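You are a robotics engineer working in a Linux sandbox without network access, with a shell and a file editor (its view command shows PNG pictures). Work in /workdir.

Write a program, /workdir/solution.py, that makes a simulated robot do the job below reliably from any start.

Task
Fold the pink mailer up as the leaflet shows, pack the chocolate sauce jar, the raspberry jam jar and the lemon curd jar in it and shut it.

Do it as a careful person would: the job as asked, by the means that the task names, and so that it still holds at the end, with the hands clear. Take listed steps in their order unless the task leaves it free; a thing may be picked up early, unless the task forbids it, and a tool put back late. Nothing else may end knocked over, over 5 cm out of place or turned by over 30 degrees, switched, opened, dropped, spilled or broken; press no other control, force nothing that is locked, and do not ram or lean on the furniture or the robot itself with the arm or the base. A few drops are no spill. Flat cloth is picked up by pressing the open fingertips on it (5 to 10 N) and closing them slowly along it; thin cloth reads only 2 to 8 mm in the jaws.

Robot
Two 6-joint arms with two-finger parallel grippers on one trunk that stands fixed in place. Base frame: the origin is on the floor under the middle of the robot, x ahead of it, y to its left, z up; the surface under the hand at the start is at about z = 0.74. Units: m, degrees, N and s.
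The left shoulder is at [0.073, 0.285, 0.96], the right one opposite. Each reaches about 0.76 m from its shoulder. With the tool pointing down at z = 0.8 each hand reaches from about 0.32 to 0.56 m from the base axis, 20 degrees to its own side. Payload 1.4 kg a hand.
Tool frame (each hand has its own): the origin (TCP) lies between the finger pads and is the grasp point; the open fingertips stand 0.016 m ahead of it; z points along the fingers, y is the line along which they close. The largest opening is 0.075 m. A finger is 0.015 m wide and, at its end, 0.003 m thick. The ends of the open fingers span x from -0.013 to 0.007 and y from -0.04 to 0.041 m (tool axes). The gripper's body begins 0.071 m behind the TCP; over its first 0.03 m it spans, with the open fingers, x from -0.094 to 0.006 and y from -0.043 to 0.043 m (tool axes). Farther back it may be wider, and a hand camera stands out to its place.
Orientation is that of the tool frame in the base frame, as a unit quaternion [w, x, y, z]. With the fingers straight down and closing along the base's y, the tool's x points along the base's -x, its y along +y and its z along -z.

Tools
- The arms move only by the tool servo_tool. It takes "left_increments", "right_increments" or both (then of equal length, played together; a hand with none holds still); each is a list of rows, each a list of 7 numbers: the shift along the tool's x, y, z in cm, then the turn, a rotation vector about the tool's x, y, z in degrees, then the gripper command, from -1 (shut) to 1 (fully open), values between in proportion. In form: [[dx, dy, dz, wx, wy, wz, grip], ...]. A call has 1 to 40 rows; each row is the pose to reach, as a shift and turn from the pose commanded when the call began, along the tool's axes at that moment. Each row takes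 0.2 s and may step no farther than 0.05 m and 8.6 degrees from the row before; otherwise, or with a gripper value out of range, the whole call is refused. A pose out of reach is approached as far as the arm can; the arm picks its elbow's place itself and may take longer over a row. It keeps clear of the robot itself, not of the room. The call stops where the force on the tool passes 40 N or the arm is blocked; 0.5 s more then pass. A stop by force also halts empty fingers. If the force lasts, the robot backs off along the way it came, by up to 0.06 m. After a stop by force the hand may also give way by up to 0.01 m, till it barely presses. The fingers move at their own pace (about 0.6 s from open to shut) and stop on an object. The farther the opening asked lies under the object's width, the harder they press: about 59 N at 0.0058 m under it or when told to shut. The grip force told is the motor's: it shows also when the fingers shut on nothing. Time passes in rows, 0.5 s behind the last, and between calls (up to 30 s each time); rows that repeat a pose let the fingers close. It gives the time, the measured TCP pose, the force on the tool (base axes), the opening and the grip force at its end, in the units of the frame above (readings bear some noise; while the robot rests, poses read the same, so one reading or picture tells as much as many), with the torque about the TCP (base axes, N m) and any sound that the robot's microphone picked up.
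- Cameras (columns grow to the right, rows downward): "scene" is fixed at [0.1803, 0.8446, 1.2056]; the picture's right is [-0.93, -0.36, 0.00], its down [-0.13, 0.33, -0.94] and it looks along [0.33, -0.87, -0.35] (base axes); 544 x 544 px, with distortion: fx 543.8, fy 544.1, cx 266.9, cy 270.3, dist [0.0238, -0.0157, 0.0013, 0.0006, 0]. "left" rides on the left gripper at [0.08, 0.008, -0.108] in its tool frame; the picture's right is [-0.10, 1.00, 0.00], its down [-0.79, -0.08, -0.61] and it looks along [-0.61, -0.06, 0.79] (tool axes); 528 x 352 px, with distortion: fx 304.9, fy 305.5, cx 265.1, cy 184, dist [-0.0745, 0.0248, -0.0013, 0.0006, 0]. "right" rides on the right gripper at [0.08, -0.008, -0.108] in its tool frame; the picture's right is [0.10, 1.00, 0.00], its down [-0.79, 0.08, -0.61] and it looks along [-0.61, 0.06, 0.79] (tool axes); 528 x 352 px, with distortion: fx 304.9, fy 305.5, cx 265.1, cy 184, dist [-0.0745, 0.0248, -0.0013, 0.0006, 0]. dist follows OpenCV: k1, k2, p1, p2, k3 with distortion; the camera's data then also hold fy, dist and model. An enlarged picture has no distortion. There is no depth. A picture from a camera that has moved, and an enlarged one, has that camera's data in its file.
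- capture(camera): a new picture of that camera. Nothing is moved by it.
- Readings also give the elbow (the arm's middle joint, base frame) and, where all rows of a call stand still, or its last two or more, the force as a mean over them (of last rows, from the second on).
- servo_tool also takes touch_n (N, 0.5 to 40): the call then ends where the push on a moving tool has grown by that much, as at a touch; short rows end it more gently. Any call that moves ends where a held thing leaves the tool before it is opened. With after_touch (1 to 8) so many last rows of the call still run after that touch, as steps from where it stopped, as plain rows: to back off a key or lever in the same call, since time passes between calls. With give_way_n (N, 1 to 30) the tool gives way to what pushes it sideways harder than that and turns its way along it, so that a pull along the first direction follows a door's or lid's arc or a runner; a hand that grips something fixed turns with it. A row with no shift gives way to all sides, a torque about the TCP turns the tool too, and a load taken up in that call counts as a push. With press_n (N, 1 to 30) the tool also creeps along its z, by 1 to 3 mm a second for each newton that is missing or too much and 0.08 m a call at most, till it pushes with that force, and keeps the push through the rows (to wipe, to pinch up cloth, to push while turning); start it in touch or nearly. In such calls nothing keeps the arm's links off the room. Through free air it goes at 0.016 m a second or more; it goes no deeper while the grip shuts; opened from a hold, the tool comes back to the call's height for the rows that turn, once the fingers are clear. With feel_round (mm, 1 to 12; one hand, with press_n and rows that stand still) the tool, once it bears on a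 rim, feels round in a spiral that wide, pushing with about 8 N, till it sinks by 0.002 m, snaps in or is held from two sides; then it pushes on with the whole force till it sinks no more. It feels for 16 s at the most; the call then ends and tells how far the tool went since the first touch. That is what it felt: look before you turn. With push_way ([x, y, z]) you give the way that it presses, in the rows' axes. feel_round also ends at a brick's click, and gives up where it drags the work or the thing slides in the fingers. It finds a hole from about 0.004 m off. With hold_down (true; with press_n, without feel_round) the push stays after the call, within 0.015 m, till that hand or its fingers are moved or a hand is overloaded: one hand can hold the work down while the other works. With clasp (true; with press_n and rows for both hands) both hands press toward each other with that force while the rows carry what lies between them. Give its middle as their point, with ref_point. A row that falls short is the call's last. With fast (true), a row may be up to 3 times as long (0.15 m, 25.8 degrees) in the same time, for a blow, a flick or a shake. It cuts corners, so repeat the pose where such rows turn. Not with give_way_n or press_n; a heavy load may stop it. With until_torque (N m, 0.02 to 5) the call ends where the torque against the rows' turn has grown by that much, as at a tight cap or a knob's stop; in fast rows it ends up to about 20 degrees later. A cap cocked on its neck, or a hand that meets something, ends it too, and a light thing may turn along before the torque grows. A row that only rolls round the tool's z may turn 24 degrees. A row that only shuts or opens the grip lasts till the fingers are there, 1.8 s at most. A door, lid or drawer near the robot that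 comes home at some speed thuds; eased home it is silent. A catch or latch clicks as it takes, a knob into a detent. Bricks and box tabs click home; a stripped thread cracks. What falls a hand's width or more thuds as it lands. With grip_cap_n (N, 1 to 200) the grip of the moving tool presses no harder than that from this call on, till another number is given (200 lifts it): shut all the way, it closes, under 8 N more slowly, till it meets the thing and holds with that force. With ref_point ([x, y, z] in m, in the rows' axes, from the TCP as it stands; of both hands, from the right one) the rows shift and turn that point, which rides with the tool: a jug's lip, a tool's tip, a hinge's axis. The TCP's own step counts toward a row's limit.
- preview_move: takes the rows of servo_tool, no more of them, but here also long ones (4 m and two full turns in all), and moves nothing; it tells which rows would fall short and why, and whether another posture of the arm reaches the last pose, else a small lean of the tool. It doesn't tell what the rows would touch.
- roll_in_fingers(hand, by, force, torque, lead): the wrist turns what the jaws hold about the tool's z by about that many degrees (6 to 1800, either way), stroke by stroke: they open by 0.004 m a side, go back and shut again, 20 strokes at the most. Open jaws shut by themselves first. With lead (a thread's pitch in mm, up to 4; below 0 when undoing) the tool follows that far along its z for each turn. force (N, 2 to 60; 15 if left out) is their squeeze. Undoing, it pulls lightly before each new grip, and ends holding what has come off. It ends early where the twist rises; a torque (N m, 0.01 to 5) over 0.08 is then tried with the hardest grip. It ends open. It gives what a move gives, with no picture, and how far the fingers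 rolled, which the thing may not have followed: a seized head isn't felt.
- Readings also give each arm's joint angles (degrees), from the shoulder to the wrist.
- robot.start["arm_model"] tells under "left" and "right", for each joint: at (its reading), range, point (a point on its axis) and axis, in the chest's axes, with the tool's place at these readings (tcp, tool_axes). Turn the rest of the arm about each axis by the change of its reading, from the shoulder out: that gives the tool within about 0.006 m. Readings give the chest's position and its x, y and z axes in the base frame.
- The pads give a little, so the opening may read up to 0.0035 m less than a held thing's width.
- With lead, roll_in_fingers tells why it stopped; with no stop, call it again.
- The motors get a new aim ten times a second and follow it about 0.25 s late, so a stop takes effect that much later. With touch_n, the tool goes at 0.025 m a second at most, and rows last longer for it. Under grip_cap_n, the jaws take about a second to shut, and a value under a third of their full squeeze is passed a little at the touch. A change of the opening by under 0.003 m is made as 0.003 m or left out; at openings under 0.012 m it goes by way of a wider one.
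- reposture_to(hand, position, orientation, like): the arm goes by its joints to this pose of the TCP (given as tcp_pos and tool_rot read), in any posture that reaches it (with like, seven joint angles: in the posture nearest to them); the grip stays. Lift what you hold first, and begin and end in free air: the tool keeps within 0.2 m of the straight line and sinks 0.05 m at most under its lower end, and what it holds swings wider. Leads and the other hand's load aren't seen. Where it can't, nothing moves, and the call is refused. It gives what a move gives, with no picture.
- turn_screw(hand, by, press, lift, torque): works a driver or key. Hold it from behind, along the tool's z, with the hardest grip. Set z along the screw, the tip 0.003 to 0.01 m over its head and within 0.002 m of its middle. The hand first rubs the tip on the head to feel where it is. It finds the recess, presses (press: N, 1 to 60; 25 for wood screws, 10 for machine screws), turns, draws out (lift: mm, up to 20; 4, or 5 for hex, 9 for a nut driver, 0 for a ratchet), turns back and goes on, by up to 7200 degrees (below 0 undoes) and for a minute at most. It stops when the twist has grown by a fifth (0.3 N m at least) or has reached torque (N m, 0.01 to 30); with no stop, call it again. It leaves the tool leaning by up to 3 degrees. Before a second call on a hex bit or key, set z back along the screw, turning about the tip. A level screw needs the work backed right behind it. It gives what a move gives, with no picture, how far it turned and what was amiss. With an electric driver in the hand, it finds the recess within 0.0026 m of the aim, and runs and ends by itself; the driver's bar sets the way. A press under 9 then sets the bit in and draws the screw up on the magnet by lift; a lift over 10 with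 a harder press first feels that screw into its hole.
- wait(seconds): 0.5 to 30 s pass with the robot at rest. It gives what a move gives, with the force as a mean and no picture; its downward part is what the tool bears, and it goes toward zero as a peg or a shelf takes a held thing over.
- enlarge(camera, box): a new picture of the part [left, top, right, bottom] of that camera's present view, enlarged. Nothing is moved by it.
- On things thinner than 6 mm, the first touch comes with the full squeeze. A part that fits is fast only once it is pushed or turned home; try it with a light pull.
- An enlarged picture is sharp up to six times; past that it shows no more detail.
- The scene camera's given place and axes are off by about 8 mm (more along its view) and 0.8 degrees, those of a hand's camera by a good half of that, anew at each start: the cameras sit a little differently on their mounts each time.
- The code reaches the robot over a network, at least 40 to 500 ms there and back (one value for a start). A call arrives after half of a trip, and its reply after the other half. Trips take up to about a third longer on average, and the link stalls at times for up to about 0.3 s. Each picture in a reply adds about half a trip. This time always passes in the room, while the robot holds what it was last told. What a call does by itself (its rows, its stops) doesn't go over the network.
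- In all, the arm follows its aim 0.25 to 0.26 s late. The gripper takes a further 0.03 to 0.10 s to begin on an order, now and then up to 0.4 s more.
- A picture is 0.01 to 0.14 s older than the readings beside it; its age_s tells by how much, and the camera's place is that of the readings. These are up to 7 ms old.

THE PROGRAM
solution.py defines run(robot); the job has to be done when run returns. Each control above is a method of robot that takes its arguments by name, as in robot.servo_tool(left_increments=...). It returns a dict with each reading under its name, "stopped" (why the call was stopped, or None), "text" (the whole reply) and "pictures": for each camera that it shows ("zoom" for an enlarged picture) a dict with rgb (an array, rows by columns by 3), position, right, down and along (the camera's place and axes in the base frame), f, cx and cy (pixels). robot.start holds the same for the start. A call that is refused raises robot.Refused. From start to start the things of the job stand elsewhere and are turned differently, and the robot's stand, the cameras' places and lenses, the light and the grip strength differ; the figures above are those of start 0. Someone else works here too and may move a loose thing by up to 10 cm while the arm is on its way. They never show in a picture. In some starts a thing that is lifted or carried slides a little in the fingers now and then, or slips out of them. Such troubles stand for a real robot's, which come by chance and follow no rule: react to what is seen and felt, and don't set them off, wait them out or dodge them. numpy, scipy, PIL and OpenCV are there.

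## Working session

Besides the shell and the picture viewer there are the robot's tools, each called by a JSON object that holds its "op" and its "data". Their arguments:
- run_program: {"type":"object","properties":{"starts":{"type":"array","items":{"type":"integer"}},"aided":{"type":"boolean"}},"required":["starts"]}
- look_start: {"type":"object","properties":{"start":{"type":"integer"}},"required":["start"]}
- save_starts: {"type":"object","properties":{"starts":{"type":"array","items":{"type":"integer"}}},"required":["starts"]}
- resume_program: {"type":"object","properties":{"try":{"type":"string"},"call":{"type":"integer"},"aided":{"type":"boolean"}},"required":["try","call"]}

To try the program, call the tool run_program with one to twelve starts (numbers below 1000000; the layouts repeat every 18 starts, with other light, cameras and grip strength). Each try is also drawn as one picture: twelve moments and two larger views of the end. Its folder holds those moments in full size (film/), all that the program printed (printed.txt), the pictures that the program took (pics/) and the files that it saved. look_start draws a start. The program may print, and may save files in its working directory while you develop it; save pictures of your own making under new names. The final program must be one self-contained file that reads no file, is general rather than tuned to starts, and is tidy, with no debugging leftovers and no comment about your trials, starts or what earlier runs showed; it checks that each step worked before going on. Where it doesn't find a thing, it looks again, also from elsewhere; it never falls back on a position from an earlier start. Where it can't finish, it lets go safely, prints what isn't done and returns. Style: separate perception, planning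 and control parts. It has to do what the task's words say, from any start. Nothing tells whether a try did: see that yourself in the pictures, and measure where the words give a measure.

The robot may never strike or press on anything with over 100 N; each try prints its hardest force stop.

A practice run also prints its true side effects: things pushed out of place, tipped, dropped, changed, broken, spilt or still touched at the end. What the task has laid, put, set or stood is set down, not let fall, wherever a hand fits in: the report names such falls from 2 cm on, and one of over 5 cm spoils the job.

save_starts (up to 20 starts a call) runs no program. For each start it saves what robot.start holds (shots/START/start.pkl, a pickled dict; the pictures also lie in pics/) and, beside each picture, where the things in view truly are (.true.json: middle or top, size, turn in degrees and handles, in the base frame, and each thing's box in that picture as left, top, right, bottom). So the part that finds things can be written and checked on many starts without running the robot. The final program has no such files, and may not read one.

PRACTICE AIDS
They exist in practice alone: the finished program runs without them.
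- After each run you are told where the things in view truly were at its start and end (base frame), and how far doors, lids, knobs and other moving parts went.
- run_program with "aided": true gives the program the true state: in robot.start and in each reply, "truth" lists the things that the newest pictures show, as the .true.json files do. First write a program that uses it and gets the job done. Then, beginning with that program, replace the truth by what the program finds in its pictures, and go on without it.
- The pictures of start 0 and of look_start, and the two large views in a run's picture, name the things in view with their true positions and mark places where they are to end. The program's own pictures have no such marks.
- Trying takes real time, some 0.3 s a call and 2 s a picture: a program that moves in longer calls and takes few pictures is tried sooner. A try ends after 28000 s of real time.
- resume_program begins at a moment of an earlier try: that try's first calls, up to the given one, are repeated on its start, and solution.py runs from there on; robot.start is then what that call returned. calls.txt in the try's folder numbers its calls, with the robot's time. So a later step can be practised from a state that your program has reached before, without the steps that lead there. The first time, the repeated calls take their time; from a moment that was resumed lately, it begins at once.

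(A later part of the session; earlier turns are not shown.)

```bash
cd /workdir && cat dev/s4_ctl.py && cat dev/harness.py && cat dev/full.py && cat solution.py
```

```text
from s3_plan import *

# ----------------------------------------------------------------------------------------------
# Control
# ----------------------------------------------------------------------------------------------
TRIM_LIMIT = np.array([3, 3, 3, 8, 8, 8.])


def rep(*a, **k): pass                                                                  # DEV
class Trouble(Exception):
    """A step did not go as it should."""


def as_goals(path):
    return [goal if isinstance(goal, Goal) else Goal(goal) for goal in (path if isinstance(path, list) else [path])]


class Arm:
    """One soft arm: turns true poses and forces into commands, and readings into true poses."""

    def __init__(self, side, start):
        self.side, self.name = side, part(side).strip()
        self.offset, self.trim, self.laden = np.zeros(6), np.zeros(6), False
        self.read(start)
        self.command, self.jaw, self.goal = self.reading, OPENING, Goal(self.reading)
        self.mount = self.nominal_mount = inverse(self.reading) @ camera_pose(start['pictures'][self.name])

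    def read(self, reply):
        w, x, y, z = reply[self.name + '_tool_rot']
        self.reading = frame(Rotation.from_quat([x, y, z, w]).as_matrix(), np.array(reply[self.name + '_tcp_pos']) * 1000)
        self.opening = reply[self.name + '_gripper_width'] * 1000
        self.load = np.array(reply[self.name + '_contact_force'])

    @property
    def angles(self):
        read, asked = joints_for(self.side, self.reading)[0], joints_for(self.side, self.command)[0]
        return read + self.offset + FLEX * (gravity_torques(self.side, read) - STIFFNESS * (asked - read))

    @property
    def pose(self):
        return arm_chain(self.side, self.angles)[0]

    def miss(self, at=TIP):
        """From the tool's point to where the goal wants it."""
        return apply(self.goal.pose, at) - apply(self.pose, at)

    def aim(self, goal):
        angles = joints_for(self.side, goal.pose)[0]
        torque = joint_torques(*arm_chain(self.side, angles)[1:], apply(goal.pose, goal.at), goal.force)
        sag = FLEX * (gravity_torques(self.side, angles) - torque)
        return arm_chain(self.side, np.clip(angles - self.offset - sag + torque / STIFFNESS + self.trim, JOINT_LOW, JOINT_HIGH))[0]

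    def learn(self, gain=1.):
        """Integral action: lean further toward the goal by what is still missing."""
        missing = joints_for(self.side, self.goal.pose)[0] - self.angles
        self.trim = np.clip(self.trim + gain * missing, -TRIM_LIMIT, TRIM_LIMIT)


class Rig:
    """Both arms and their cameras."""

    def __init__(self, robot):
        self.robot, self.clicks = robot, 0
        self.arms = {side: Arm(side, robot.start) for side in (LEFT, RIGHT)}

    def move(self, paths, step=30, swing=7, hold=0, **options):
        """Take each hand through its goals, together, in rows of `step` mm and `swing` degrees."""
        paths = {side: as_goals(path) for side, path in paths.items()}
        aims = []
        for k in range(max(map(len, paths.values()))):
            aims.append({})
            for side, path in paths.items():
                arm = self.arms[side]
                arm.goal = path[min(k, len(path) - 1)]
                jaw = aims[k - 1][side][1] if k else arm.jaw
                aims[k][side] = (arm.aim(arm.goal), jaw if arm.goal.jaw is None else arm.goal.jaw)
        rows = aims + aims[-1:] * hold
        while rows:
            rows = self.spaced(rows, step, swing)
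            rows = rows[self.play(rows[:40], options):]

    def spaced(self, aims, step, swing):
        rows = [{side: (self.arms[side].command, None) for side in aims[0]}]
        for aim in aims:
            last = rows[-1]
            spans = np.array([difference(last[side][0], aim[side][0]) for side in aim])
            count = int(np.ceil(max(norm(spans[:, :3]).max() / step, norm(spans[:, 3:]).max() / swing, .5) - .02))
            rows += [{side: (between(last[side][0], pose, (i + 1) / count), jaw) for side, (pose, jaw) in aim.items()} for i in range(count)]
        return rows[1:]

    def play(self, rows, options):
        """Run one call; tells how many of its rows are done."""
        increments = {self.arms[side].name + '_increments':
                      [[*map(float, difference(self.arms[side].command, row[side][0]) / (10, 10, 10, 1, 1, 1)),
                        float(np.clip(2 * row[side][1] / OPENING - 1, -1, 1))] for row in rows] for side in rows[0]}
        try:
            reply = self.robot.servo_tool(**increments, **options)
        except self.robot.Refused as refusal:
            raise Trouble(f'a move was refused: {refusal}') from None
        stopped = reply['stopped'] or ''
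        self.clicks += len(re.findall(r'\bclick\b', reply['text']))
        for side, arm in self.arms.items():
            arm.read(reply)
            if side in rows[0]:
                arm.command, arm.jaw = rows[-1][side]
            if stopped and (side in rows[0] or 'force' in stopped):
                arm.command = arm.reading
        short = [side for side in rows[0] if not stopped and self.arms[side].name + ' hand out of reach' in reply['text']]
        for side in short:
            self.anchor(side)
        if 'left the tool' in stopped and not any(self.arms[side].laden for side in rows[0]):
            return min(int(re.search(r'row (\d+)', stopped)[1]), max(len(rows) - 1, 1))
        if stopped or short and max(map(float, re.findall(r'short by ([\d.]+) m', reply['text'])), default=1) > .025:
            raise Trouble(stopped or 'a pose was out of reach')
        return len(rows)

    def anchor(self, side):
        """Command an absolute pose, after the robot has cut a move short by an unknown amount."""
        arm = self.arms[side]
        for pose in (shifted(backed(arm.reading, by), UP * by) for by in (3, 12, 30)):
            x, y, z, w = map(float, Rotation.from_matrix(pose[:3, :3]).as_quat())
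            try:
                arm.read(self.robot.reposture_to(hand=arm.name, position=(pose[:3, 3] / 1000).tolist(), orientation=[w, x, y, z]))
            except self.robot.Refused:
                continue
            arm.command = pose
            return
        arm.command = arm.reading

    def settle(self, sides, within=1.2, tries=3):
        """Work off what the joints' friction left of the way to the goals."""
        for _ in range(tries):
            late = [side for side in sides if norm(self.arms[side].miss()) > within]
            if not late:
                break
            for side in late:
                self.arms[side].learn(.9)
            self.move({side: self.arms[side].goal for side in late}, hold=1)

    def reach(self, paths, within=1.2, **options):
        for side in paths:
            self.arms[side].trim = np.zeros(6)
        self.move(paths, hold=1, **options)
        self.settle(list(paths), within)
        if any(norm(self.arms[side].miss()) > 15 for side in paths):
            raise Trouble('a hand did not get to its place')

    def follow(self, side, goals, gain=.7, **options):
        """Go through goals one by one against a load, leaning into it as far as it takes."""
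        for goal in as_goals(goals):
            self.arms[side].learn(gain)
            self.move({side: goal}, **options)

    def grip(self, side, jaw, squeeze=200):
        goal = self.arms[side].goal
        self.move({side: Goal(goal.pose, jaw, goal.force, goal.at)}, grip_cap_n=squeeze)

    def sweep(self, side, goals, back=(), gain=.7):
        """Push a panel through the goals, and let it come back gently."""
        for k, goal in enumerate(goals + goals[-1:] * 3):
            if k > len(goals) and norm(self.arms[side].miss()) < 6:
                break
            self.follow(side, goal, gain, step=12)
            rep(side, 'sweep', 2)
        self.arms[side].trim = np.zeros(6)
        if back:
            self.move({side: back}, step=12)
            rep(side, 'sprung')

    def press(self, poses, force, jaw=0):
        """Set fingertips down at the poses and lean on them."""
        self.reach({side: Goal(shifted(pose, 8 * UP), jaw, at=HEEL) for side, pose in poses.items()}, step=20)
        self.move({side: [Goal(shifted(pose, -2 * UP), at=HEEL), Goal(pose, force=-force * UP, at=HEEL)] for side, pose in poses.items()},
                  step=5, hold=1)

    def lift_off(self, *sides, by=60):
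        poses = {side: self.arms[side].pose for side in sides}
        for side in sides:
            self.arms[side].trim = np.zeros(6)
        self.move({side: [pose, shifted(pose, 8 * UP)] for side, pose in poses.items()}, step=6)
        self.move({side: shifted(pose, by * UP) for side, pose in poses.items()})

    def withdraw(self, side, by=60):
        arm = self.arms[side]
        arm.trim, pose = np.zeros(6), arm.pose
        self.move({side: [pose, backed(pose, 10)]}, step=5)
        self.move({side: backed(pose, by)}, step=20)

    def let_go(self, side, jaw=30):
        self.grip(side, jaw)
        self.withdraw(side, 70)

    def travel(self, paths, skyline):
        """Go over the skyline to each path's first goal, and on."""
        routes = {}
        for side, path in paths.items():
            arm, goals = self.arms[side], as_goals(path)
            arm.trim = np.zeros(6)
            way = skyline.route(side, arm.angles, goals[0].pose, max(arm.opening, goals[0].jaw or 0), arm.laden)
            routes[side] = [Goal(way[0])] + [Goal(pose, goals[0].jaw) for pose in way[1:]] + goals
        self.move(routes, step=45, swing=8)

    def look(self, side, reply=None):
        """What a hand's camera sees now, or saw in the reply, without the other hand."""
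        arm, other = self.arms[side], self.arms[-side]
        picture = (reply or self.robot.capture(camera=arm.name))['pictures'][arm.name]
        view = View(picture, arm.pose @ arm.mount, arm.mount, arm.opening)
        for solid in hand_solids(other.opening):
            view.hide(apply(inverse(view.camera) @ other.pose, solid))
        return view
"""Development only: counts calls, logs the truth, saves checkpoints."""
import pickle, os, re, time, traceback, sys
from s5_job import *
import s2_see, s4_ctl, s5_job
np.set_printoptions(precision=1, suppress=True, linewidth=170, legacy='1.25')
_log=None
CUR=[None]
def log(*a):
    global _log
    if _log is None: _log=open('log.txt','w',buffering=1)
    print(*a,file=_log)
def canon_name(n):
    n=n.replace('pink mailer ','').replace('lid wing','wing')
    return {'front wall':'front','back wall':'back','tuck flap':'tuck'}.get(n,n)
def abbr(n): return ''.join(w[:1] if w!='wing' else 'W' for w in n.split()) if ' ' in n else n
def short(ang):
    tray=ang.get('left wall top',0)>70 and ang.get('right wall top',0)>70
    ears=min(ang.get('left outer wall',0),ang.get('right outer wall',0))>20
    return ' '.join('%s:%.0f'%(abbr(k),v) for k,v in ang.items() if abs(v)>1.5 and not (abs(v-90)<4.5 and (tray and k.split()[-1] in('wall','top','front','back') or ears and k.endswith('ear'))))
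class Spy:
    def __init__(s,robot,n=0):
        s.r=robot; s.start=robot.start; s.Refused=robot.Refused; s.n=n; s.truth={}; s.ang={}; s.job=None; s.shots=[]; s.last=robot.start; s.see(robot.start)
        s.frame=np.eye(4); s.count=0; s.tag=''; s.scene={k:v for k,v in robot.start.get('pictures',{}).get('scene',{}).items() if k!='rgb'}
    def see(s,r):
        for t in r.get('truth',[]):
            s.truth[t['name']]=t
            if 'now' in t and t['name'].startswith('pink'): s.ang[canon_name(t['name'])]=t['now']
    def __getattr__(s,name):
        if name.startswith('__'): raise AttributeError(name)
        f=getattr(s.r,name)
        def call(**k):
            r=f(**k); s.n+=1; s.see(r)
            if 'time' in r: s.last=r
            if r.get('stopped'): log(f'#{s.n} STOP',r['stopped'][:200])
            for l in r['text'].split('\n'):
                if not any(l.startswith(x) for x in('time','left_','right_','chest','left joints','right joints','stops so','stopped','new picture','picture')) and name!='capture' and name!='enlarge': log(f'#{s.n}  >',l.replace('out of reach, approached as far as the arm can','OOR')[:170])
            return r
        return call
    def true_mailer(s):
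        m=s.truth['pink mailer']; P=s.frame@on_table(m['centre'][0]*1000,m['centre'][1]*1000,m['yaw'])
        a={k:v for k,v in s.ang.items() if k in NAMES}; t=m.get('tilt',0)
        if t>2 and a.get('back',0)<32: a['base']=t; P=P@frame(position=(0,-56.5*(1-np.cos(np.radians(t))),0))
        else: a['base']=0
        return Mailer((P[0,3],P[1,3],turn_of(P[:3,:3])[2]),a)
    def true_jars(s):
        return {n:apply(s.frame,np.array(s.truth[n]['centre'])*1000)[:2] for n in JARS if n in s.truth}
    def state(s):
        if 'pink mailer' not in s.truth: return ''
        t=s.truth['pink mailer'].get('tilt',0)
        return '(%.0f %.0f %.0f%s) '%(*s.true_mailer().place,' tilt%.0f'%t if t>1.5 else '')+short(s.ang)
def rep(side,tag='',every=1,at=TIP):
    job=CUR[0]; a=job.rig.arms[side]; s=job.rig.robot; m=job.mailer; at=np.multiply(at,(1,-side,1))
    s.count+=1
    if s.count%every: return
    f=m.pose[:3,:3].T@a.load*(-side,1,1)
    log(f'#{s.n}',tag,a.name[0],np.round(m.local(side,apply(a.pose,at))).astype(int),'miss',np.round(m.pose[:3,:3].T@a.miss(at)*(-side,1,1)).astype(int),'w%.1f/%.0f'%(a.opening,s.last[a.name+'_grasp_force']),'F',np.round(f).astype(int),s.state())
def errs(m,t):
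    d={k:m.angles[k]-t.angles[k] for k in NAMES}
    for s in BOTH: d[part(s,'inner wall')]+=d.pop(part(s,'wall top'))
    return np.round(m.place-t.place,1),' '.join('%s%+.0f'%(abbr(k),v) for k,v in d.items() if abs(v)>3.5)
def checkpoint(job,tag=''):
    s=job.rig.robot; job.rig.robot=None
    pickle.dump((job,s.truth,s.ang,s.frame,s.scene),open(f'ck_{s.n}.pkl','wb')); job.rig.robot=s
    for shot in s.shots: shot.setdefault('tag',tag); shot.setdefault('ck',s.n)
    if s.shots: pickle.dump(s.shots,open(f'shots_{s.n}.pkl','wb')); s.shots=[]
    m=job.mailer
    log(f'== CK {s.n} {tag} t={s.last.get("time")}',s.state())
    if m is not None and 'pink mailer' in s.truth: log('   error',*errs(m,s.true_mailer()))
    elif m is not None: log('   believed',m.place,short(m.angles))
    if any(w in tag for w in('room','calib','packing')): log('   jars',*(f'{n[:4]} {p}' for n,p in job.jars.items()),*(f'{n[:4]} in {p}' for n,p in job.packed.items()),'| true',*(f'{n[:4]} {p} t{s.truth[n].get("tilt",0)}' for n,p in s.true_jars().items()))
def cheat(job,what):
    s=job.rig.robot
    if 'pink mailer' not in s.truth: return
    if what=='frame':
        s.frame=np.eye(4); t=s.true_mailer(); s.frame=job.mailer.pose@inverse(t.pose); log('frame offset',job.mailer.place-t.place)
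    if not s.cheating: return
    if what=='mailer':
        t=s.true_mailer(); job.mailer=Mailer(t.place,{**job.mailer.angles,**t.angles})
    if what=='jars': job.jars.update(s.true_jars())
def begin(robot,run=None,call=0,cheating=False):
    spy=Spy(robot,call); spy.cheating=cheating
    if run is None: job=Job(spy)
    else:
        job,truth,ang,spy.frame,spy.scene=pickle.load(open(f'/workdir/runs/{run}/ck_{call}.pkl','rb')); job.rig.robot=spy
        spy.truth={**truth,**spy.truth}; spy.ang={**ang,**spy.ang}
    CUR[0]=job; job.__dict__.setdefault('packed',{}); job.__dict__.setdefault('touched',False); job.__dict__.setdefault('onlookers',set(BOTH))
    look=Rig.look
    def spied(rig,side,reply=None):
        v=look(rig,side,reply); a=rig.arms[side]
        spy.shots.append(dict(n=spy.n,side=side,pic={k:getattr(v,k) for k in('rgb','focal','centre','distortion')},camera=v.camera,mount=a.mount,opening=a.opening,joints=a.angles-a.offset,
            other=rig.arms[-side].pose,believed=None if job.mailer is None else (job.mailer.place,dict(job.mailer.angles)),doubts=set(job.doubts),truth=dict(spy.truth),ang=dict(spy.ang),frame=spy.frame))
        return v
    Rig.look=spied
    for mod in (s2_see,s4_ctl,s5_job): mod.note=log; mod.rep=rep
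    s5_job.checkpoint=checkpoint; s5_job.cheat=cheat
    return job
def zoom(job,centre=(0,0,50),half=190):
    """enlarged scene picture around a point of the mailer"""
    s=job.rig.robot; p=s.scene; d=apply(job.mailer.pose,centre)/1000-np.array(p['position']); z=d@p['along']
    u,v,h=p['cx']+p['f']*(d@p['right'])/z,p['cy']+p['f']*(d@p['down'])/z,p['f']*half/1000/z
    s.enlarge(camera='scene',box=[int(max(0,u-h)),int(max(0,v-h)),int(min(543,u+h)),int(min(543,v+h))])
def load_view(s):
    p=s['pic']; return View(dict(rgb=p['rgb'],f=p['focal'][0],fy=p['focal'][1],cx=p['centre'][0],cy=p['centre'][1],dist=p['distortion']),s['camera'],s['mount'],s['opening'])
def guarded(f):
    def run(robot):
        try: f(robot)
        except Exception as e: log('FAILED',repr(e) if isinstance(e,Unfinished) else traceback.format_exc()[-700:])
    return run
import sys; sys.path.insert(0,'/workdir/dev')
from harness import *
@guarded
def run(robot):
    job=begin(robot,cheating=False)
    job.prepare(); job.fold_tray(); job.pack(); job.close(); job.rest(*BOTH); checkpoint(job,'end')
import sys; sys.path.insert(0,'/workdir/dev')
from harness import *
@guarded
def run(robot):
    job=begin(robot,'061_start17',517); self=job; side=RIGHT; s=job.rig.robot
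    rig, arm = self.rig, self.rig.arms[side]
    self.hold_ears(-side)
    m = self.mailer
    outer, *curl = (m.angle(side, name) for name in SIDE_CREASES)
    stroke, upright, onward =(side_goal, 117, 130)
    path = hook_path(side, m, stroke(side, m, max(outer - 15, 14)), 8)
    self.travel({side: path[0]})
    rig.reach({side: path[1:]}, within=3)
    rig.sweep(side, [stroke(side, m, a, 1) for a in stations(max(outer, 30), upright, 16)])
    for fold in stations(onward, 250, 12):
        rig.follow(side, side_goal(side, m, fold, 2 * (fold < 205)), .5, step=10, grip_cap_n=15)
    height = m.local(side, apply(arm.pose, (3, 0, 16)))[2] + 1
    def show(tag):
        a,b,c=np.radians([s.ang[part(side,n)] for n in SIDE_CREASES])
        log('X',s.n,tag,'w%.1f/%.0f'%(arm.opening,s.last['right_grasp_force']),np.degrees([a,b,c]),'tab x %.2f z %.2f'%(103.3+63*np.cos(a)+6.7*np.cos(a+b)+63*np.cos(a+b+c),1.5+63*np.sin(a)+6.7*np.sin(a+b)+63*np.sin(a+b+c)),np.round(m.local(side,apply(arm.pose,(3,0,16)))),arm.load[2],s.ang['front'],s.ang['back'])
    for jaw,sq in ((22,15),(15,200),(11.5,200),(15,200),(11,200),(15,200),(10.5,200),(15,200),(10,200),(15,200),(9.4,200),(15,200),(8.6,200)):
        rig.move({side: wall_clamp(side, m, jaw, height)}, grip_cap_n=sq, step=4, hold=3); show(jaw)
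    checkpoint(job,'clamped')
    zoom(job,(100,0,30),75)
    for dz in (-8,4,-10):
        rig.move({side: wall_clamp(side, m, 8.6, height+dz)}, step=4, hold=2); show(dz)
```

```bash
cd /workdir && cat dev/s1_geom.py; cat dev/coll.py; cat dev/l.sh
```

```text
"""Fold a roll-end mailer, pack three jars in it and shut it.

Lengths are in mm and angles in degrees. The mailer's frame lies on the table under the middle of its
base: X to its right, Y toward its lid, Z up. Strokes are written for the left side (side = -1) and
mirrored for the right one (side = +1).
"""
import re

import cv2
import numpy as np
from scipy.optimize import least_squares
from scipy.spatial import cKDTree
from scipy.spatial.transform import Rotation

# ----------------------------------------------------------------------------------------------
# Geometry
# ----------------------------------------------------------------------------------------------
def note(*a): pass                                                                      # DEV
UP = np.array([0., 0., 1.])
LEFT, RIGHT = BOTH = -1, 1
TABLE = 740.0


def turn(vector):
    return Rotation.from_rotvec(np.array(vector, float), degrees=True).as_matrix()


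def turn_of(matrix):
    return Rotation.from_matrix(matrix).as_rotvec(degrees=True)


def frame(rotation=np.eye(3), position=(0, 0, 0)):
    pose = np.eye(4)
    pose[:3, :3], pose[:3, 3] = rotation, position
    return pose


def inverse(pose):
    return frame(pose[:3, :3].T, -pose[:3, :3].T @ pose[:3, 3])


def apply(pose, points):
    return np.asarray(points, float) @ pose[:3, :3].T + pose[:3, 3]


def nudge(pose, x):
    """The pose shifted by x[:3] and turned by x[3:6] in its own axes."""
    return pose @ frame(turn(x[3:6]), x[:3])


def difference(a, b):
    d = inverse(a) @ b
    return np.r_[d[:3, 3], turn_of(d[:3, :3])]


def between(a, b, share):
    return nudge(a, difference(a, b) * share)


def shifted(pose, shift):
    return frame(pose[:3, :3], pose[:3, 3] + shift)


def on_table(x, y, yaw):
    return frame(turn(UP * yaw), (x, y, TABLE))


def polar(angle):
    return np.array([np.cos(np.radians(angle)), np.sin(np.radians(angle))])


def norm(v):
    return np.linalg.norm(v, axis=-1)


def ramp(value, low, high):
    return np.clip((value - low) / (high - low), 0, 1)


def block(xs, ys, zs):
    return [(x, y, z) for x in xs for y in ys for z in zs]


def filled(corners):
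    """Points all through a convex solid."""
    corners = np.array(corners, float)
    return np.concatenate([np.linspace(a, b, int(norm(b - a) / 18) + 2) for k, a in enumerate(corners) for b in corners[:k]])


# ----------------------------------------------------------------------------------------------
# Model of the arms
# ----------------------------------------------------------------------------------------------
UPPER_ARM, FOREARM, ELBOW_KINK, WRIST, HAND, FINGER_OFFSET = 264.1, 252.1, np.radians(13.74), 74.0, 166.3, 44.0
JOINT_LOW = np.array([-148, -88, 2, -88, 2, -118.])
JOINT_HIGH = np.array([148, 118, 175, 88, 178, 118.])
STIFFNESS = np.radians([80, 80, 80, 10, 10, 10.])       # N m per degree of the servos
FLEX = np.array([.04, .04, .04, .9, .9, .9])             # degrees per N m that the motors do not see
OPENING = 75.0
TIP = np.array([0, 0, 16.])
FINGER = np.array([(5, 0, 16), (5, 2.4, 16), (-4, 0, 16), (-4, 2.4, 16), (5, 7, -11), (5, 22.4, -48), (5, 22.4, -71),
                   (5, 2.5, -71), (-15, 0, 4), (-45, 1.5, -27), (-94, 2.5, -57), (-94, 20, -57), (-94, 20, -71)])
FINGER_EDGES = np.concatenate([np.linspace(a, b, 28) for a, b in (
    ((5, 0, 16), (5, 0, -38)), ((5, 2.4, 16), (5, 7, -11)), ((5, 7, -11), (5, 18, -38)),
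    ((-4, 0, 16), (-45, 1.5, -27)), ((-4, 2.4, 16), (-45, 9, -27)))])
FINGER_SILHOUETTE = [[(5, 59.86, -48), (5, 44.54, -11.43), (4.75, 39.88, 16), (4, 37.5, 16)],
                     [(-4, 37.5, 18.5), (-15, 36.86, 4.14), (-45, 39.04, -27)]]
FINGER_SOLID = filled(FINGER)
HAND_SOLIDS = [filled(block((-94, 6), (-43, 43), (-71, -101))), filled(block((-72, -16), (-28, 28), (-101, -200))),
               filled(block((72, 102), (-22, 22), (-100, -135)))]
WRIST_SOLID = filled(block((-76, 45), (-25, 25), (-25, 25)))


def arm_base(side):
    return np.array([60.2, -300. * side, 960.])


def joints_for(side, pose):
    """Joint angles that put the tool at the pose, and the reach that is left over."""
    x, z = pose[:3, 0], pose[:3, 2]
    wrist = pose[:3, 3] - HAND * z - FINGER_OFFSET * x - arm_base(side)
    azimuth = np.arctan2(wrist[1], wrist[0])
    out = np.array([np.cos(azimuth), np.sin(azimuth), 0])
    pitch = np.arctan2(z @ out, z[2]) % (2 * np.pi)
    a, b = wrist @ out - 20 - WRIST * np.sin(pitch), wrist[2] - WRIST * np.cos(pitch)
    bend = np.arccos(np.clip((a * a + b * b - UPPER_ARM ** 2 - FOREARM ** 2) / (2 * UPPER_ARM * FOREARM), -1, 1))
    shoulder = np.arctan2(a, b) - np.arctan2(FOREARM * np.sin(bend), UPPER_ARM + FOREARM * np.cos(bend))
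    elbow = bend + ELBOW_KINK
    x0 = np.cos(pitch) * out - np.sin(pitch) * UP
    swing = np.arccos(np.clip(z[0] * out[1] - z[1] * out[0], -1, 1))
    roll = np.arctan2(np.cross(x, x0) @ z, x0 @ x)
    angles = np.degrees([-azimuth, shoulder, elbow, pitch - shoulder - elbow, swing, roll])
    return angles, UPPER_ARM + FOREARM - np.hypot(a, b)


def arm_chain(side, angles):
    """Tool pose, and a point and the direction of each joint's axis."""
    a, b, c, d, e, f = np.radians(angles)
    out, across = np.array([np.cos(a), -np.sin(a), 0]), np.array([np.sin(a), np.cos(a), 0])

    def way(pitch):
        return np.sin(pitch) * out + np.cos(pitch) * UP
    links = [arm_base(side), 20 * out, UPPER_ARM * way(b), FOREARM * way(b + c - ELBOW_KINK), WRIST * way(b + c + d), np.zeros(3)]
    points = np.cumsum(links, axis=0)
    x0, z = way(b + c + d + np.pi / 2), np.sin(e) * way(b + c + d) - np.cos(e) * across
    x = np.cos(f) * x0 + np.sin(f) * np.cross(x0, z)
    pose = frame(np.c_[x, np.cross(z, x), z], points[5] + HAND * z + FINGER_OFFSET * x)
    return pose, points, np.array([-UP, across, across, across, -x0, -z])


def joint_torques(points, axes, at, force):
    return (axes * np.cross((at - points) / 1000, force)).sum(1)


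def gravity_torques(side, angles):
    pose, p, axes = arm_chain(side, angles)
    masses = [(1.3, (p[1] + p[2]) / 2), (1.0, (p[2] + p[3]) / 2), (.45, (p[3] + p[4]) / 2),
              (.35, p[4] + 20 * pose[:3, 2]), (.65, p[4] + pose[:3, :3] @ (10, 0, 75))]
    return sum(joint_torques(p, axes, at, -9.81 * mass * UP) * (np.arange(6) <= k + 1) for k, (mass, at) in enumerate(masses))


def comfort(side, pose):
    """How far the pose keeps from the arm's limits; below 0 it is out of reach."""
    angles, slack = joints_for(side, pose)
    return min(slack / 3, (angles - JOINT_LOW).min(), (JOINT_HIGH - angles).min())


def hand_solids(opening):
    return [(FINGER_SOLID + (0, opening / 2, 0)) * (1, which, 1) for which in (1, -1)] + HAND_SOLIDS


def hand_points(side, pose, opening):
    """Points all through the fingers, the hand, its camera and the wrist's housing."""
    _, points, axes = arm_chain(side, joints_for(side, pose)[0])
    housing = frame(np.c_[-axes[4], axes[3], np.cross(axes[3], axes[4])], points[4])
    return np.r_[apply(pose, np.concatenate(hand_solids(opening))), apply(housing, WRIST_SOLID)]


def hand_rotation(head, pitch=0, roll=0):
    """head: where the hand's camera looks, from X; pitch points the fingers that way, roll to the left of it."""
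    return turn(UP * head) @ turn((roll, 0, 0)) @ turn((0, -pitch, 0)) @ np.diag([-1., 1, -1])


class Goal:
    """A true tool pose, an opening (None: as it is) and a force that the tool's point `at` is to exert there."""

    def __init__(self, pose, jaw=None, force=(0, 0, 0), at=TIP):
        self.pose, self.jaw, self.force, self.at = pose, jaw, np.array(force, float), np.array(at, float)


def finger_tip(which, opening):
    return np.array([0, which * opening / 2, 16])


# ----------------------------------------------------------------------------------------------
# Model of the mailer and the jars
# ----------------------------------------------------------------------------------------------
CARD = 3.0
JAR_RADIUS, JAR_HEIGHT = 22., 39.
LID_RADIUS, LID_HEIGHT = 21.5, 33.5


def blank_panels():
    """name -> (parent, hinge point, hinge direction, cut lines, outline), all in the flat blank."""
    def mirrored(points):
        return [(-x, y) for x, y in points]

    def flipped(points):
        return [(x, -y) for x, y in points]

    def strip(x, y0, y1):
        return [(x, y0), (x, y1), (-x, y1), (-x, y0)]
    notch = [(11 * c, -119.3 + 11 * s) for c, s in polar(np.linspace(0, 180, 7)).T]
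    lip = [(100, -119.3), *notch, (-100, -119.3)]
    tuck = [(86.6, 229.3), (86.7, 262), (85, 269.6), (80.5, 276.5), (73.2, 281.5), (65.5, 283.2)]
    tuck += mirrored(tuck)[::-1]
    slot = [(93.9, 17.5), (93.9, 41.5), (99, 41.5), (99, 17.5), (93.9, 17.5)]
    slots = [slot, mirrored(slot), flipped(slot), flipped(mirrored(slot))]
    ear = [(100, -116.5), (126, -115), (151.3, -101), (151.3, -63.2), (147.7, -59.6), (100, -59.6)]
    outer = [(103.3, 56.2), (108.5, 57.6), (166.3, 57.6)]
    top = [(166.3, 53.6), (173, 53.3)]
    inner = [(173, 53.3), (233, 50.4), (233, 40.8), (236, 38.3), (236, 20.6), (233, 18.4)]
    inner += flipped(inner)[::-1]
    wing = [(92.1, 121.7), (100.5, 122.7), (108.6, 126.1), (118.2, 132.8), (128, 142.7), (138.6, 157), (145, 167.2),
            (145, 201.8), (92.1, 221)]
    panels = {'base': (None, (0, 56.5), (-1, 0), slots, strip(103.3, -56.5, 56.5)),
              'front': ('base', (0, -56.5), (-1, 0), [lip], [(100, -56.5), *lip, (-100, -56.5)]),
              'back': ('base', (0, 56.5), (1, 0), [], strip(100, 56.5, 119.4)),
              'lid': ('back', (0, 119.4), (1, 0), [], strip(92.1, 119.4, 229.3)),
              'tuck': ('lid', (0, 229.3), (1, 0), [tuck], tuck)}
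    for side in (LEFT, RIGHT):
        sided = mirrored if side == LEFT else list
        for name, parent, x, cuts, outline in (
                ('front ear', 'front', 100, [ear], ear),
                ('back ear', 'back', 100, [flipped(ear)], flipped(ear)),
                ('outer wall', 'base', 103.3, [outer, flipped(outer)], outer + flipped(outer)[::-1]),
                ('wall top', part(side, 'outer wall'), 166.3, [top, flipped(top)], top + flipped(top)[::-1]),
                ('inner wall', part(side, 'wall top'), 173, [inner], inner),
                ('wing', 'lid', 92.1, [wing], wing)):
            panels[part(side, name)] = (parent, (side * x, 0), (0, -side), [sided(c) for c in cuts], sided(outline))
    return panels


def part(side, name=''):
    return ('left ' if side == LEFT else 'right ') + name


PANELS = blank_panels()
NAMES = list(PANELS)
MAP_ORIGIN = np.array([250, 130])


def panel_map():
    """Half-millimetre raster of the flat blank that holds each panel's number."""
    numbers = np.full((860, 1000), -1, np.int32)
    shapes = [(PANELS[name][4], k) for k, name in enumerate(NAMES)] + [(slot, -1) for slot in PANELS['base'][3]]
    for outline, number in shapes:
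        cv2.fillPoly(numbers, [np.round((np.array(outline) + MAP_ORIGIN) * 2).astype(np.int32)], number)
    return numbers


PANEL_MAP = panel_map()


def panel_at(xy):
    cell = np.clip(np.round((xy + MAP_ORIGIN) * 2).astype(int), 0, np.array(PANEL_MAP.shape[::-1]) - 1)
    return PANEL_MAP[cell[..., 1], cell[..., 0]]


def rim_samples():
    """Points along all edges: panel number, that of the panel hinged there or -1, place, direction, outward direction."""
    rows = []
    for number, (parent, point, axis, cuts, outline) in enumerate(PANELS.values()):
        crease = [corner for corner in outline if abs(np.subtract(corner, point) @ np.abs(axis)[::-1]) < .1]
        for cut, other in [(cut, -1) for cut in cuts] + ([(crease, NAMES.index(parent))] if parent else []):
            for a, b in zip(np.array(cut[:-1], float), np.array(cut[1:], float)):
                length = norm(b - a)
                along = (b - a) / length
                out = np.array([along[1], -along[0]])
                if panel_at((a + b) / 2 + 1.2 * out) == number:
                    out = -out
                count = round(length / 3) if length > 4 else 0
                rows += [(number, other, *(a + (b - a) * (k + .5) / count + out * (other >= 0)), 0, *along, 0, *out, 0) for k in range(count)]
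    rows = np.array(rows)
    return *rows[:, :2].T.astype(int), rows[:, 2:5], rows[:, 5:8], rows[:, 8:11]


def outline_samples():
    outlines = [np.array([(*corner, 0) for corner in panel[4]]) for panel in PANELS.values()]
    outlines = [np.concatenate([np.linspace(a, b, int(norm(b - a) / 30) + 1, endpoint=False) for a, b in zip(o, np.roll(o, -1, 0))])
                for o in outlines]
    return np.repeat(np.arange(len(outlines)), [len(o) for o in outlines]), np.concatenate(outlines)


def face_samples(step):
    grid = np.stack(np.meshgrid(np.arange(-240, 241, step), np.arange(-115, 290, step), [0.]), -1).reshape(-1, 3)
    numbers = panel_at(grid[:, :2])
    return numbers[numbers >= 0], grid[numbers >= 0]


RIM_PANEL, RIM_NEIGHBOUR, RIM_POINT, RIM_ALONG, RIM_OUT = rim_samples()
OUTLINE_PANEL, OUTLINE_POINT = outline_samples()
FACE_PANEL, FACE_POINT = face_samples(12)


def hinge(point, axis, angle):
    rotation, point = turn(np.array([*axis, 0.]) * angle), np.array([*point, 0.])
    return frame(rotation, point - rotation @ point)


def panel_frames(angles):
    """For each panel, the pose that takes it from the flat blank to its place in the mailer's frame."""
    frames = {None: frame(position=UP * CARD / 2)}
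    for name, (parent, point, axis, _, _) in PANELS.items():
        frames[name] = frames[parent] @ hinge(point, axis, angles.get(name, 0.))
    return np.array([frames[name] for name in NAMES])


def placed(frames, numbers, points):
    return np.einsum('nij,nj->ni', frames[numbers, :3, :3], points) + frames[numbers, :3, 3]


def in_sight(frames, eye, points, numbers):
    """Which points are not hidden from the eye by a panel other than their own."""
    eyes = np.einsum('pji,pj->pi', frames[:, :3, :3], eye - frames[:, :3, 3])[:, None]
    local = np.einsum('pji,pnj->pni', frames[:, :3, :3], points[None] - frames[:, None, :3, 3])
    crosses = local[..., 2] * eyes[..., 2] < 0
    share = eyes[..., 2] / np.where(crosses, eyes[..., 2] - local[..., 2], 1)
    hit = panel_at(eyes[..., :2] + (local[..., :2] - eyes[..., :2]) * share[..., None])
    each = np.arange(len(frames))[:, None]
    return ~(crosses & (hit == each) & (each != numbers)).any(0)


def named(side, name):
    return name if name in PANELS else part(side, name)


class Mailer:
    """Where the mailer lies and how far each crease is folded; the base's angle is its tilt about its back edge."""

    def __init__(self, place, angles=()):
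        self.place = np.array(place, float)
        self.pose = on_table(*self.place)
        self.angles = dict(dict.fromkeys(NAMES, 0.), **dict(angles))

    def but(self, angles):
        return Mailer(self.place, {**self.angles, **angles})

    def at(self, place):
        return Mailer(place, self.angles)

    def angle(self, side, name):
        return self.angles[named(side, name)]

    def point(self, name, flat):
        """Where a point of a panel is in the mailer's frame."""
        return apply(panel_frames(self.angles)[NAMES.index(name)], flat)

    def hand(self, side, point, head, pitch=0, roll=0, at=TIP):
        """Tool pose that puts the tool's point `at` on a point, all as written for the left side."""
        if side == RIGHT:
            point, head, roll, at = np.multiply(point, (-1, 1, 1)), 180 - head, -roll, np.multiply(at, (1, -1, 1))
        rotation = hand_rotation(head, pitch, roll)
        return self.pose @ frame(rotation, point - rotation @ at)

    def against(self, side, name, flat, head, pitch=0, roll=0, force=0, jaw=0, at=TIP, face=1):
        """Goal at which the fingers, their point `at` by a panel's point, bear on its outer (1) or inner (-1) face."""
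        number = NAMES.index(named(side, name))
        panel = self.pose @ panel_frames(self.angles)[number]
        pose = self.hand(side, self.local(side, apply(panel, (-side * flat[0], flat[1], 0))), head, pitch, roll, at)
        fingers = np.concatenate([(FINGER_EDGES + (0, jaw / 2, 0)) * (1, which, 1) for which in (1, -1) if which * at[1] * side <= 0])
        points = apply(inverse(panel) @ pose, fingers)
        depth = (face * points[panel_at(points[:, :2]) == number, 2]).max(initial=0) + CARD / 2
        push = face * panel[:3, 2]
        return Goal(shifted(pose, -depth * push), jaw, force * push, np.multiply(at, (1, -side, 1)))

    def cloud(self):
        frames = panel_frames(self.angles)
        return apply(self.pose, np.r_[placed(frames, FACE_PANEL, FACE_POINT), placed(frames, RIM_PANEL, RIM_POINT)])

    def vector(self, side, vector):
        return self.pose[:3, :3] @ np.multiply(vector, (-side, 1, 1))

    def local(self, side, point):
        return apply(inverse(self.pose), point) * (-side, 1, 1)
"""Development only: clearance of the hand from the card."""
from s1_geom import *
from scipy.spatial import ConvexHull, Delaunay
from scipy.ndimage import distance_transform_edt
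np.set_printoptions(precision=1, suppress=True, linewidth=170)
DT=np.array([distance_transform_edt(PANEL_MAP!=k)/2 for k in range(len(NAMES))])
def surf(pts,step):
    pts=np.array(pts,float); h=ConvexHull(pts); out=[]
    for a,b,c in pts[h.simplices]:
        n=int(max(norm(a-b),norm(b-c),norm(a-c))/step)+1
        out+=[a+(b-a)*i/n+(c-a)*j/n for i in range(n+1) for j in range(n+1-i)]
    out=np.array(out); return out[np.unique(np.round(out/step*1.3),axis=0,return_index=True)[1]]
def box(x,y,z): return [(a,b,c) for a in x for b in y for c in z]
F1=surf([(5,0,16),(5,2.4,16),(-4,0,16),(-4,2.4,16),(5,7,-11),(5,0,-11),(-15,0,4),(-15,3,4),(-29,0,-11),(-29,5,-11)],2)
F2=surf([(5,7,-11),(5,1,-11),(-29,1,-11),(-29,5,-11),(5,22.4,-48),(5,2.5,-48),(-45,1.5,-27),(-76,2.5,-48),(-76,18,-48)],4)
F3=surf([(5,22.4,-48),(5,2.5,-48),(-76,2.5,-48),(-76,18,-48),(5,22.4,-71),(5,2.5,-71),(-94,2.5,-57),(-94,20,-57),(-94,20,-71),(-94,2.5,-71)],4)
FING=np.r_[F1,F2,F3]
cyl=lambda x,r,zs:[(x+r*np.cos(a),r*np.sin(a),z) for a in np.arange(0,6.28,.52) for z in zs]
BODY=np.r_[surf(box((-94,6),(-43,43),(-71,-101)),5),surf(cyl(-44,32,(-101,-200)),6)]
CAM=np.r_[surf(box((72,102),(-22,22),(-100,-135)),5),surf(box((0,72),(-8,8),(-110,-125)),5)]
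def cloud(opening):
    f=FING+(0,opening/2,0); pts=np.r_[f,f*(1,-1,1),BODY,CAM]
    lab=np.r_[np.where(np.r_[FING,FING][:,2]>8,0,1),np.full(len(BODY),2),np.full(len(CAM),3)]
    return pts,lab
LAB=['tip','finger','body','cam','wrist']
JARS=[]
SIDE=[LEFT]
HOUS=surf([(x,30*np.cos(a),30*np.sin(a)) for a in np.arange(0,6.28,.52) for x in (-45,76)],8)
def housing(pose):
    _,p,ax=arm_chain(SIDE[0],joints_for(SIDE[0],pose)[0]); x=-ax[4]
    if x@(p[4]-p[0])<0: x=-x
    y=np.cross(ax[5],x); return apply(inverse(pose),p[4]+HOUS@np.array([x,y,np.cross(x,y)]))
def distances(m,pose,opening):
    pts,lab=cloud(opening); h=housing(pose); pts=np.r_[pts,h]; lab=np.r_[lab,np.full(len(h),4)]; P=apply(inverse(m.pose)@pose,pts); fr=panel_frames(m.angles); D=[]
    for k in range(len(NAMES)):
        L=apply(inverse(fr[k]),P); c=np.round((L[:,:2]+MAP_ORIGIN)*2).astype(int); cc=np.clip(c,0,np.array(PANEL_MAP.shape[::-1])-1)
        D.append(np.hypot(DT[k][cc[:,1],cc[:,0]]+norm(c-cc)/2,np.maximum(np.abs(L[:,2])-1.5,0)))
    D.append(P[:,2]); D.append(np.min([np.hypot(np.maximum(norm(P[:,:2]-j)-22,0),np.maximum(P[:,2]-42,0)) for j in JARS]+[np.full(len(P),999)],axis=0)); return np.array(D),lab,pts
def clear(m,pose,opening,skip=()):
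    """smallest clearance per hand part; skip: panels that the fingers may touch"""
    D,lab,pts=distances(m,pose,opening); out={}
    for j,l in enumerate(LAB):
        d=D[:,lab==j].min(1)
        if j<2:
            for n in skip: d[(NAMES+['table','jar']).index(n)]=999
        out[l]=(round(float(d.min())),(NAMES+['table','jar'])[d.argmin()])
    return out
def show(m,spec,opening=0,skip=(),side=LEFT,**k):
    g=m.hand(side,*spec,**k); c=clear(m,g,opening,skip); W=arm_chain(side,joints_for(side,g)[0])[1]
    print(np.round(spec[0]).astype(int),spec[1:],'cf%d'%comfort(side,g),' '.join(f'{l}:{d}({n})' for l,(d,n) in c.items()),'W',W[5].round().astype(int))
def showg(m,goal,tag='',skip=(),side=LEFT):
    g=goal.pose; c=clear(m,g,goal.jaw or 0,skip); W=arm_chain(side,joints_for(side,g)[0])[1]
    print(tag,m.local(side,apply(g,goal.at)).round().astype(int),'cf%d'%comfort(side,g),' '.join(f'{l}:{d}({n})' for l,(d,n) in c.items()),'W',W[5].round().astype(int))
def guard(pose,opening=0):
    P=apply(pose,cloud(opening)[0][::7]); return np.maximum(P[:,0]-155,P[:,2]-855).min()
def room(pose,opening=0):
    """margin from the leaflet"""
    P=apply(pose,cloud(opening)[0][::7]); return np.maximum(580+.3*(P[:,2]-740)-P[:,0],80-P[:,1]).min()
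def rate(side,poses):
    return round(min(comfort(side,p) for p in poses)),round(min(guard(p) for p in poses)),round(min(room(p) for p in poses))
def table(f,side,xs,ys,yaws):
    for yaw in yaws:
        for y in ys: print('yaw',yaw,'y',y,' | '.join('%d: %3d %3d %3d'%(x,*rate(side,f(Mailer((x,y,yaw))))) for x in xs))
def skeleton(side,pose):
    p=arm_chain(side,joints_for(side,pose)[0])[1]
    return {'upper':(p[1],p[2]),'fore':(p[2],p[3]),'link':(p[3],p[4]),'hand':(p[4],apply(pose,(-44,0,-75))),'cam':(apply(pose,(0,0,-117)),apply(pose,(95,0,-117))),'finger':(apply(pose,(-44,0,-75)),apply(pose,(0,0,10)))}
RAD={'upper':40,'fore':35,'link':45,'hand':45,'cam':20,'finger':20}
def gap(pl,pr,n=2):
    A,B=skeleton(LEFT,pl),skeleton(RIGHT,pr); out=[]
    for a in A:
        for b in B:
            d=norm(np.linspace(*A[a],12)[:,None]-np.linspace(*B[b],12)[None]).min()
            out.append((round(d-RAD[a]-RAD[b]),a,b))
    return sorted(out)[:n]
#!/bin/bash
# l.sh [n pictures] [cols] [scale]
cd /workdir; d=$(ls -d runs/*/ | tail -1); cat $d/log.txt
[ -n "$1" ] && python3 dev/mont.py w/a.png ${2:-$1} ${3:-0.8} $(ls -v $d/pics/*.png | tail -$1)
exit 0
```

```bash
cd /workdir && ls runs | tail -30
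```

```text
039_start9
040_start9
041_start9
042_start9
043_start9
044_start9
045_start9
046_start9
047_start9
048_start9
049_start9
050_start9
051_start9
052_start9
053_start9
054_start9
055_start9
056_start9
057_start1
057_start10
057_start14
057_start17
058_start14
060_start10
060_start17
061_start10
061_start17
062_start17
063_start17
064_start17
54-
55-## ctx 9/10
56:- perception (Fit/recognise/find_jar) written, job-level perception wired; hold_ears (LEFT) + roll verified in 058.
```

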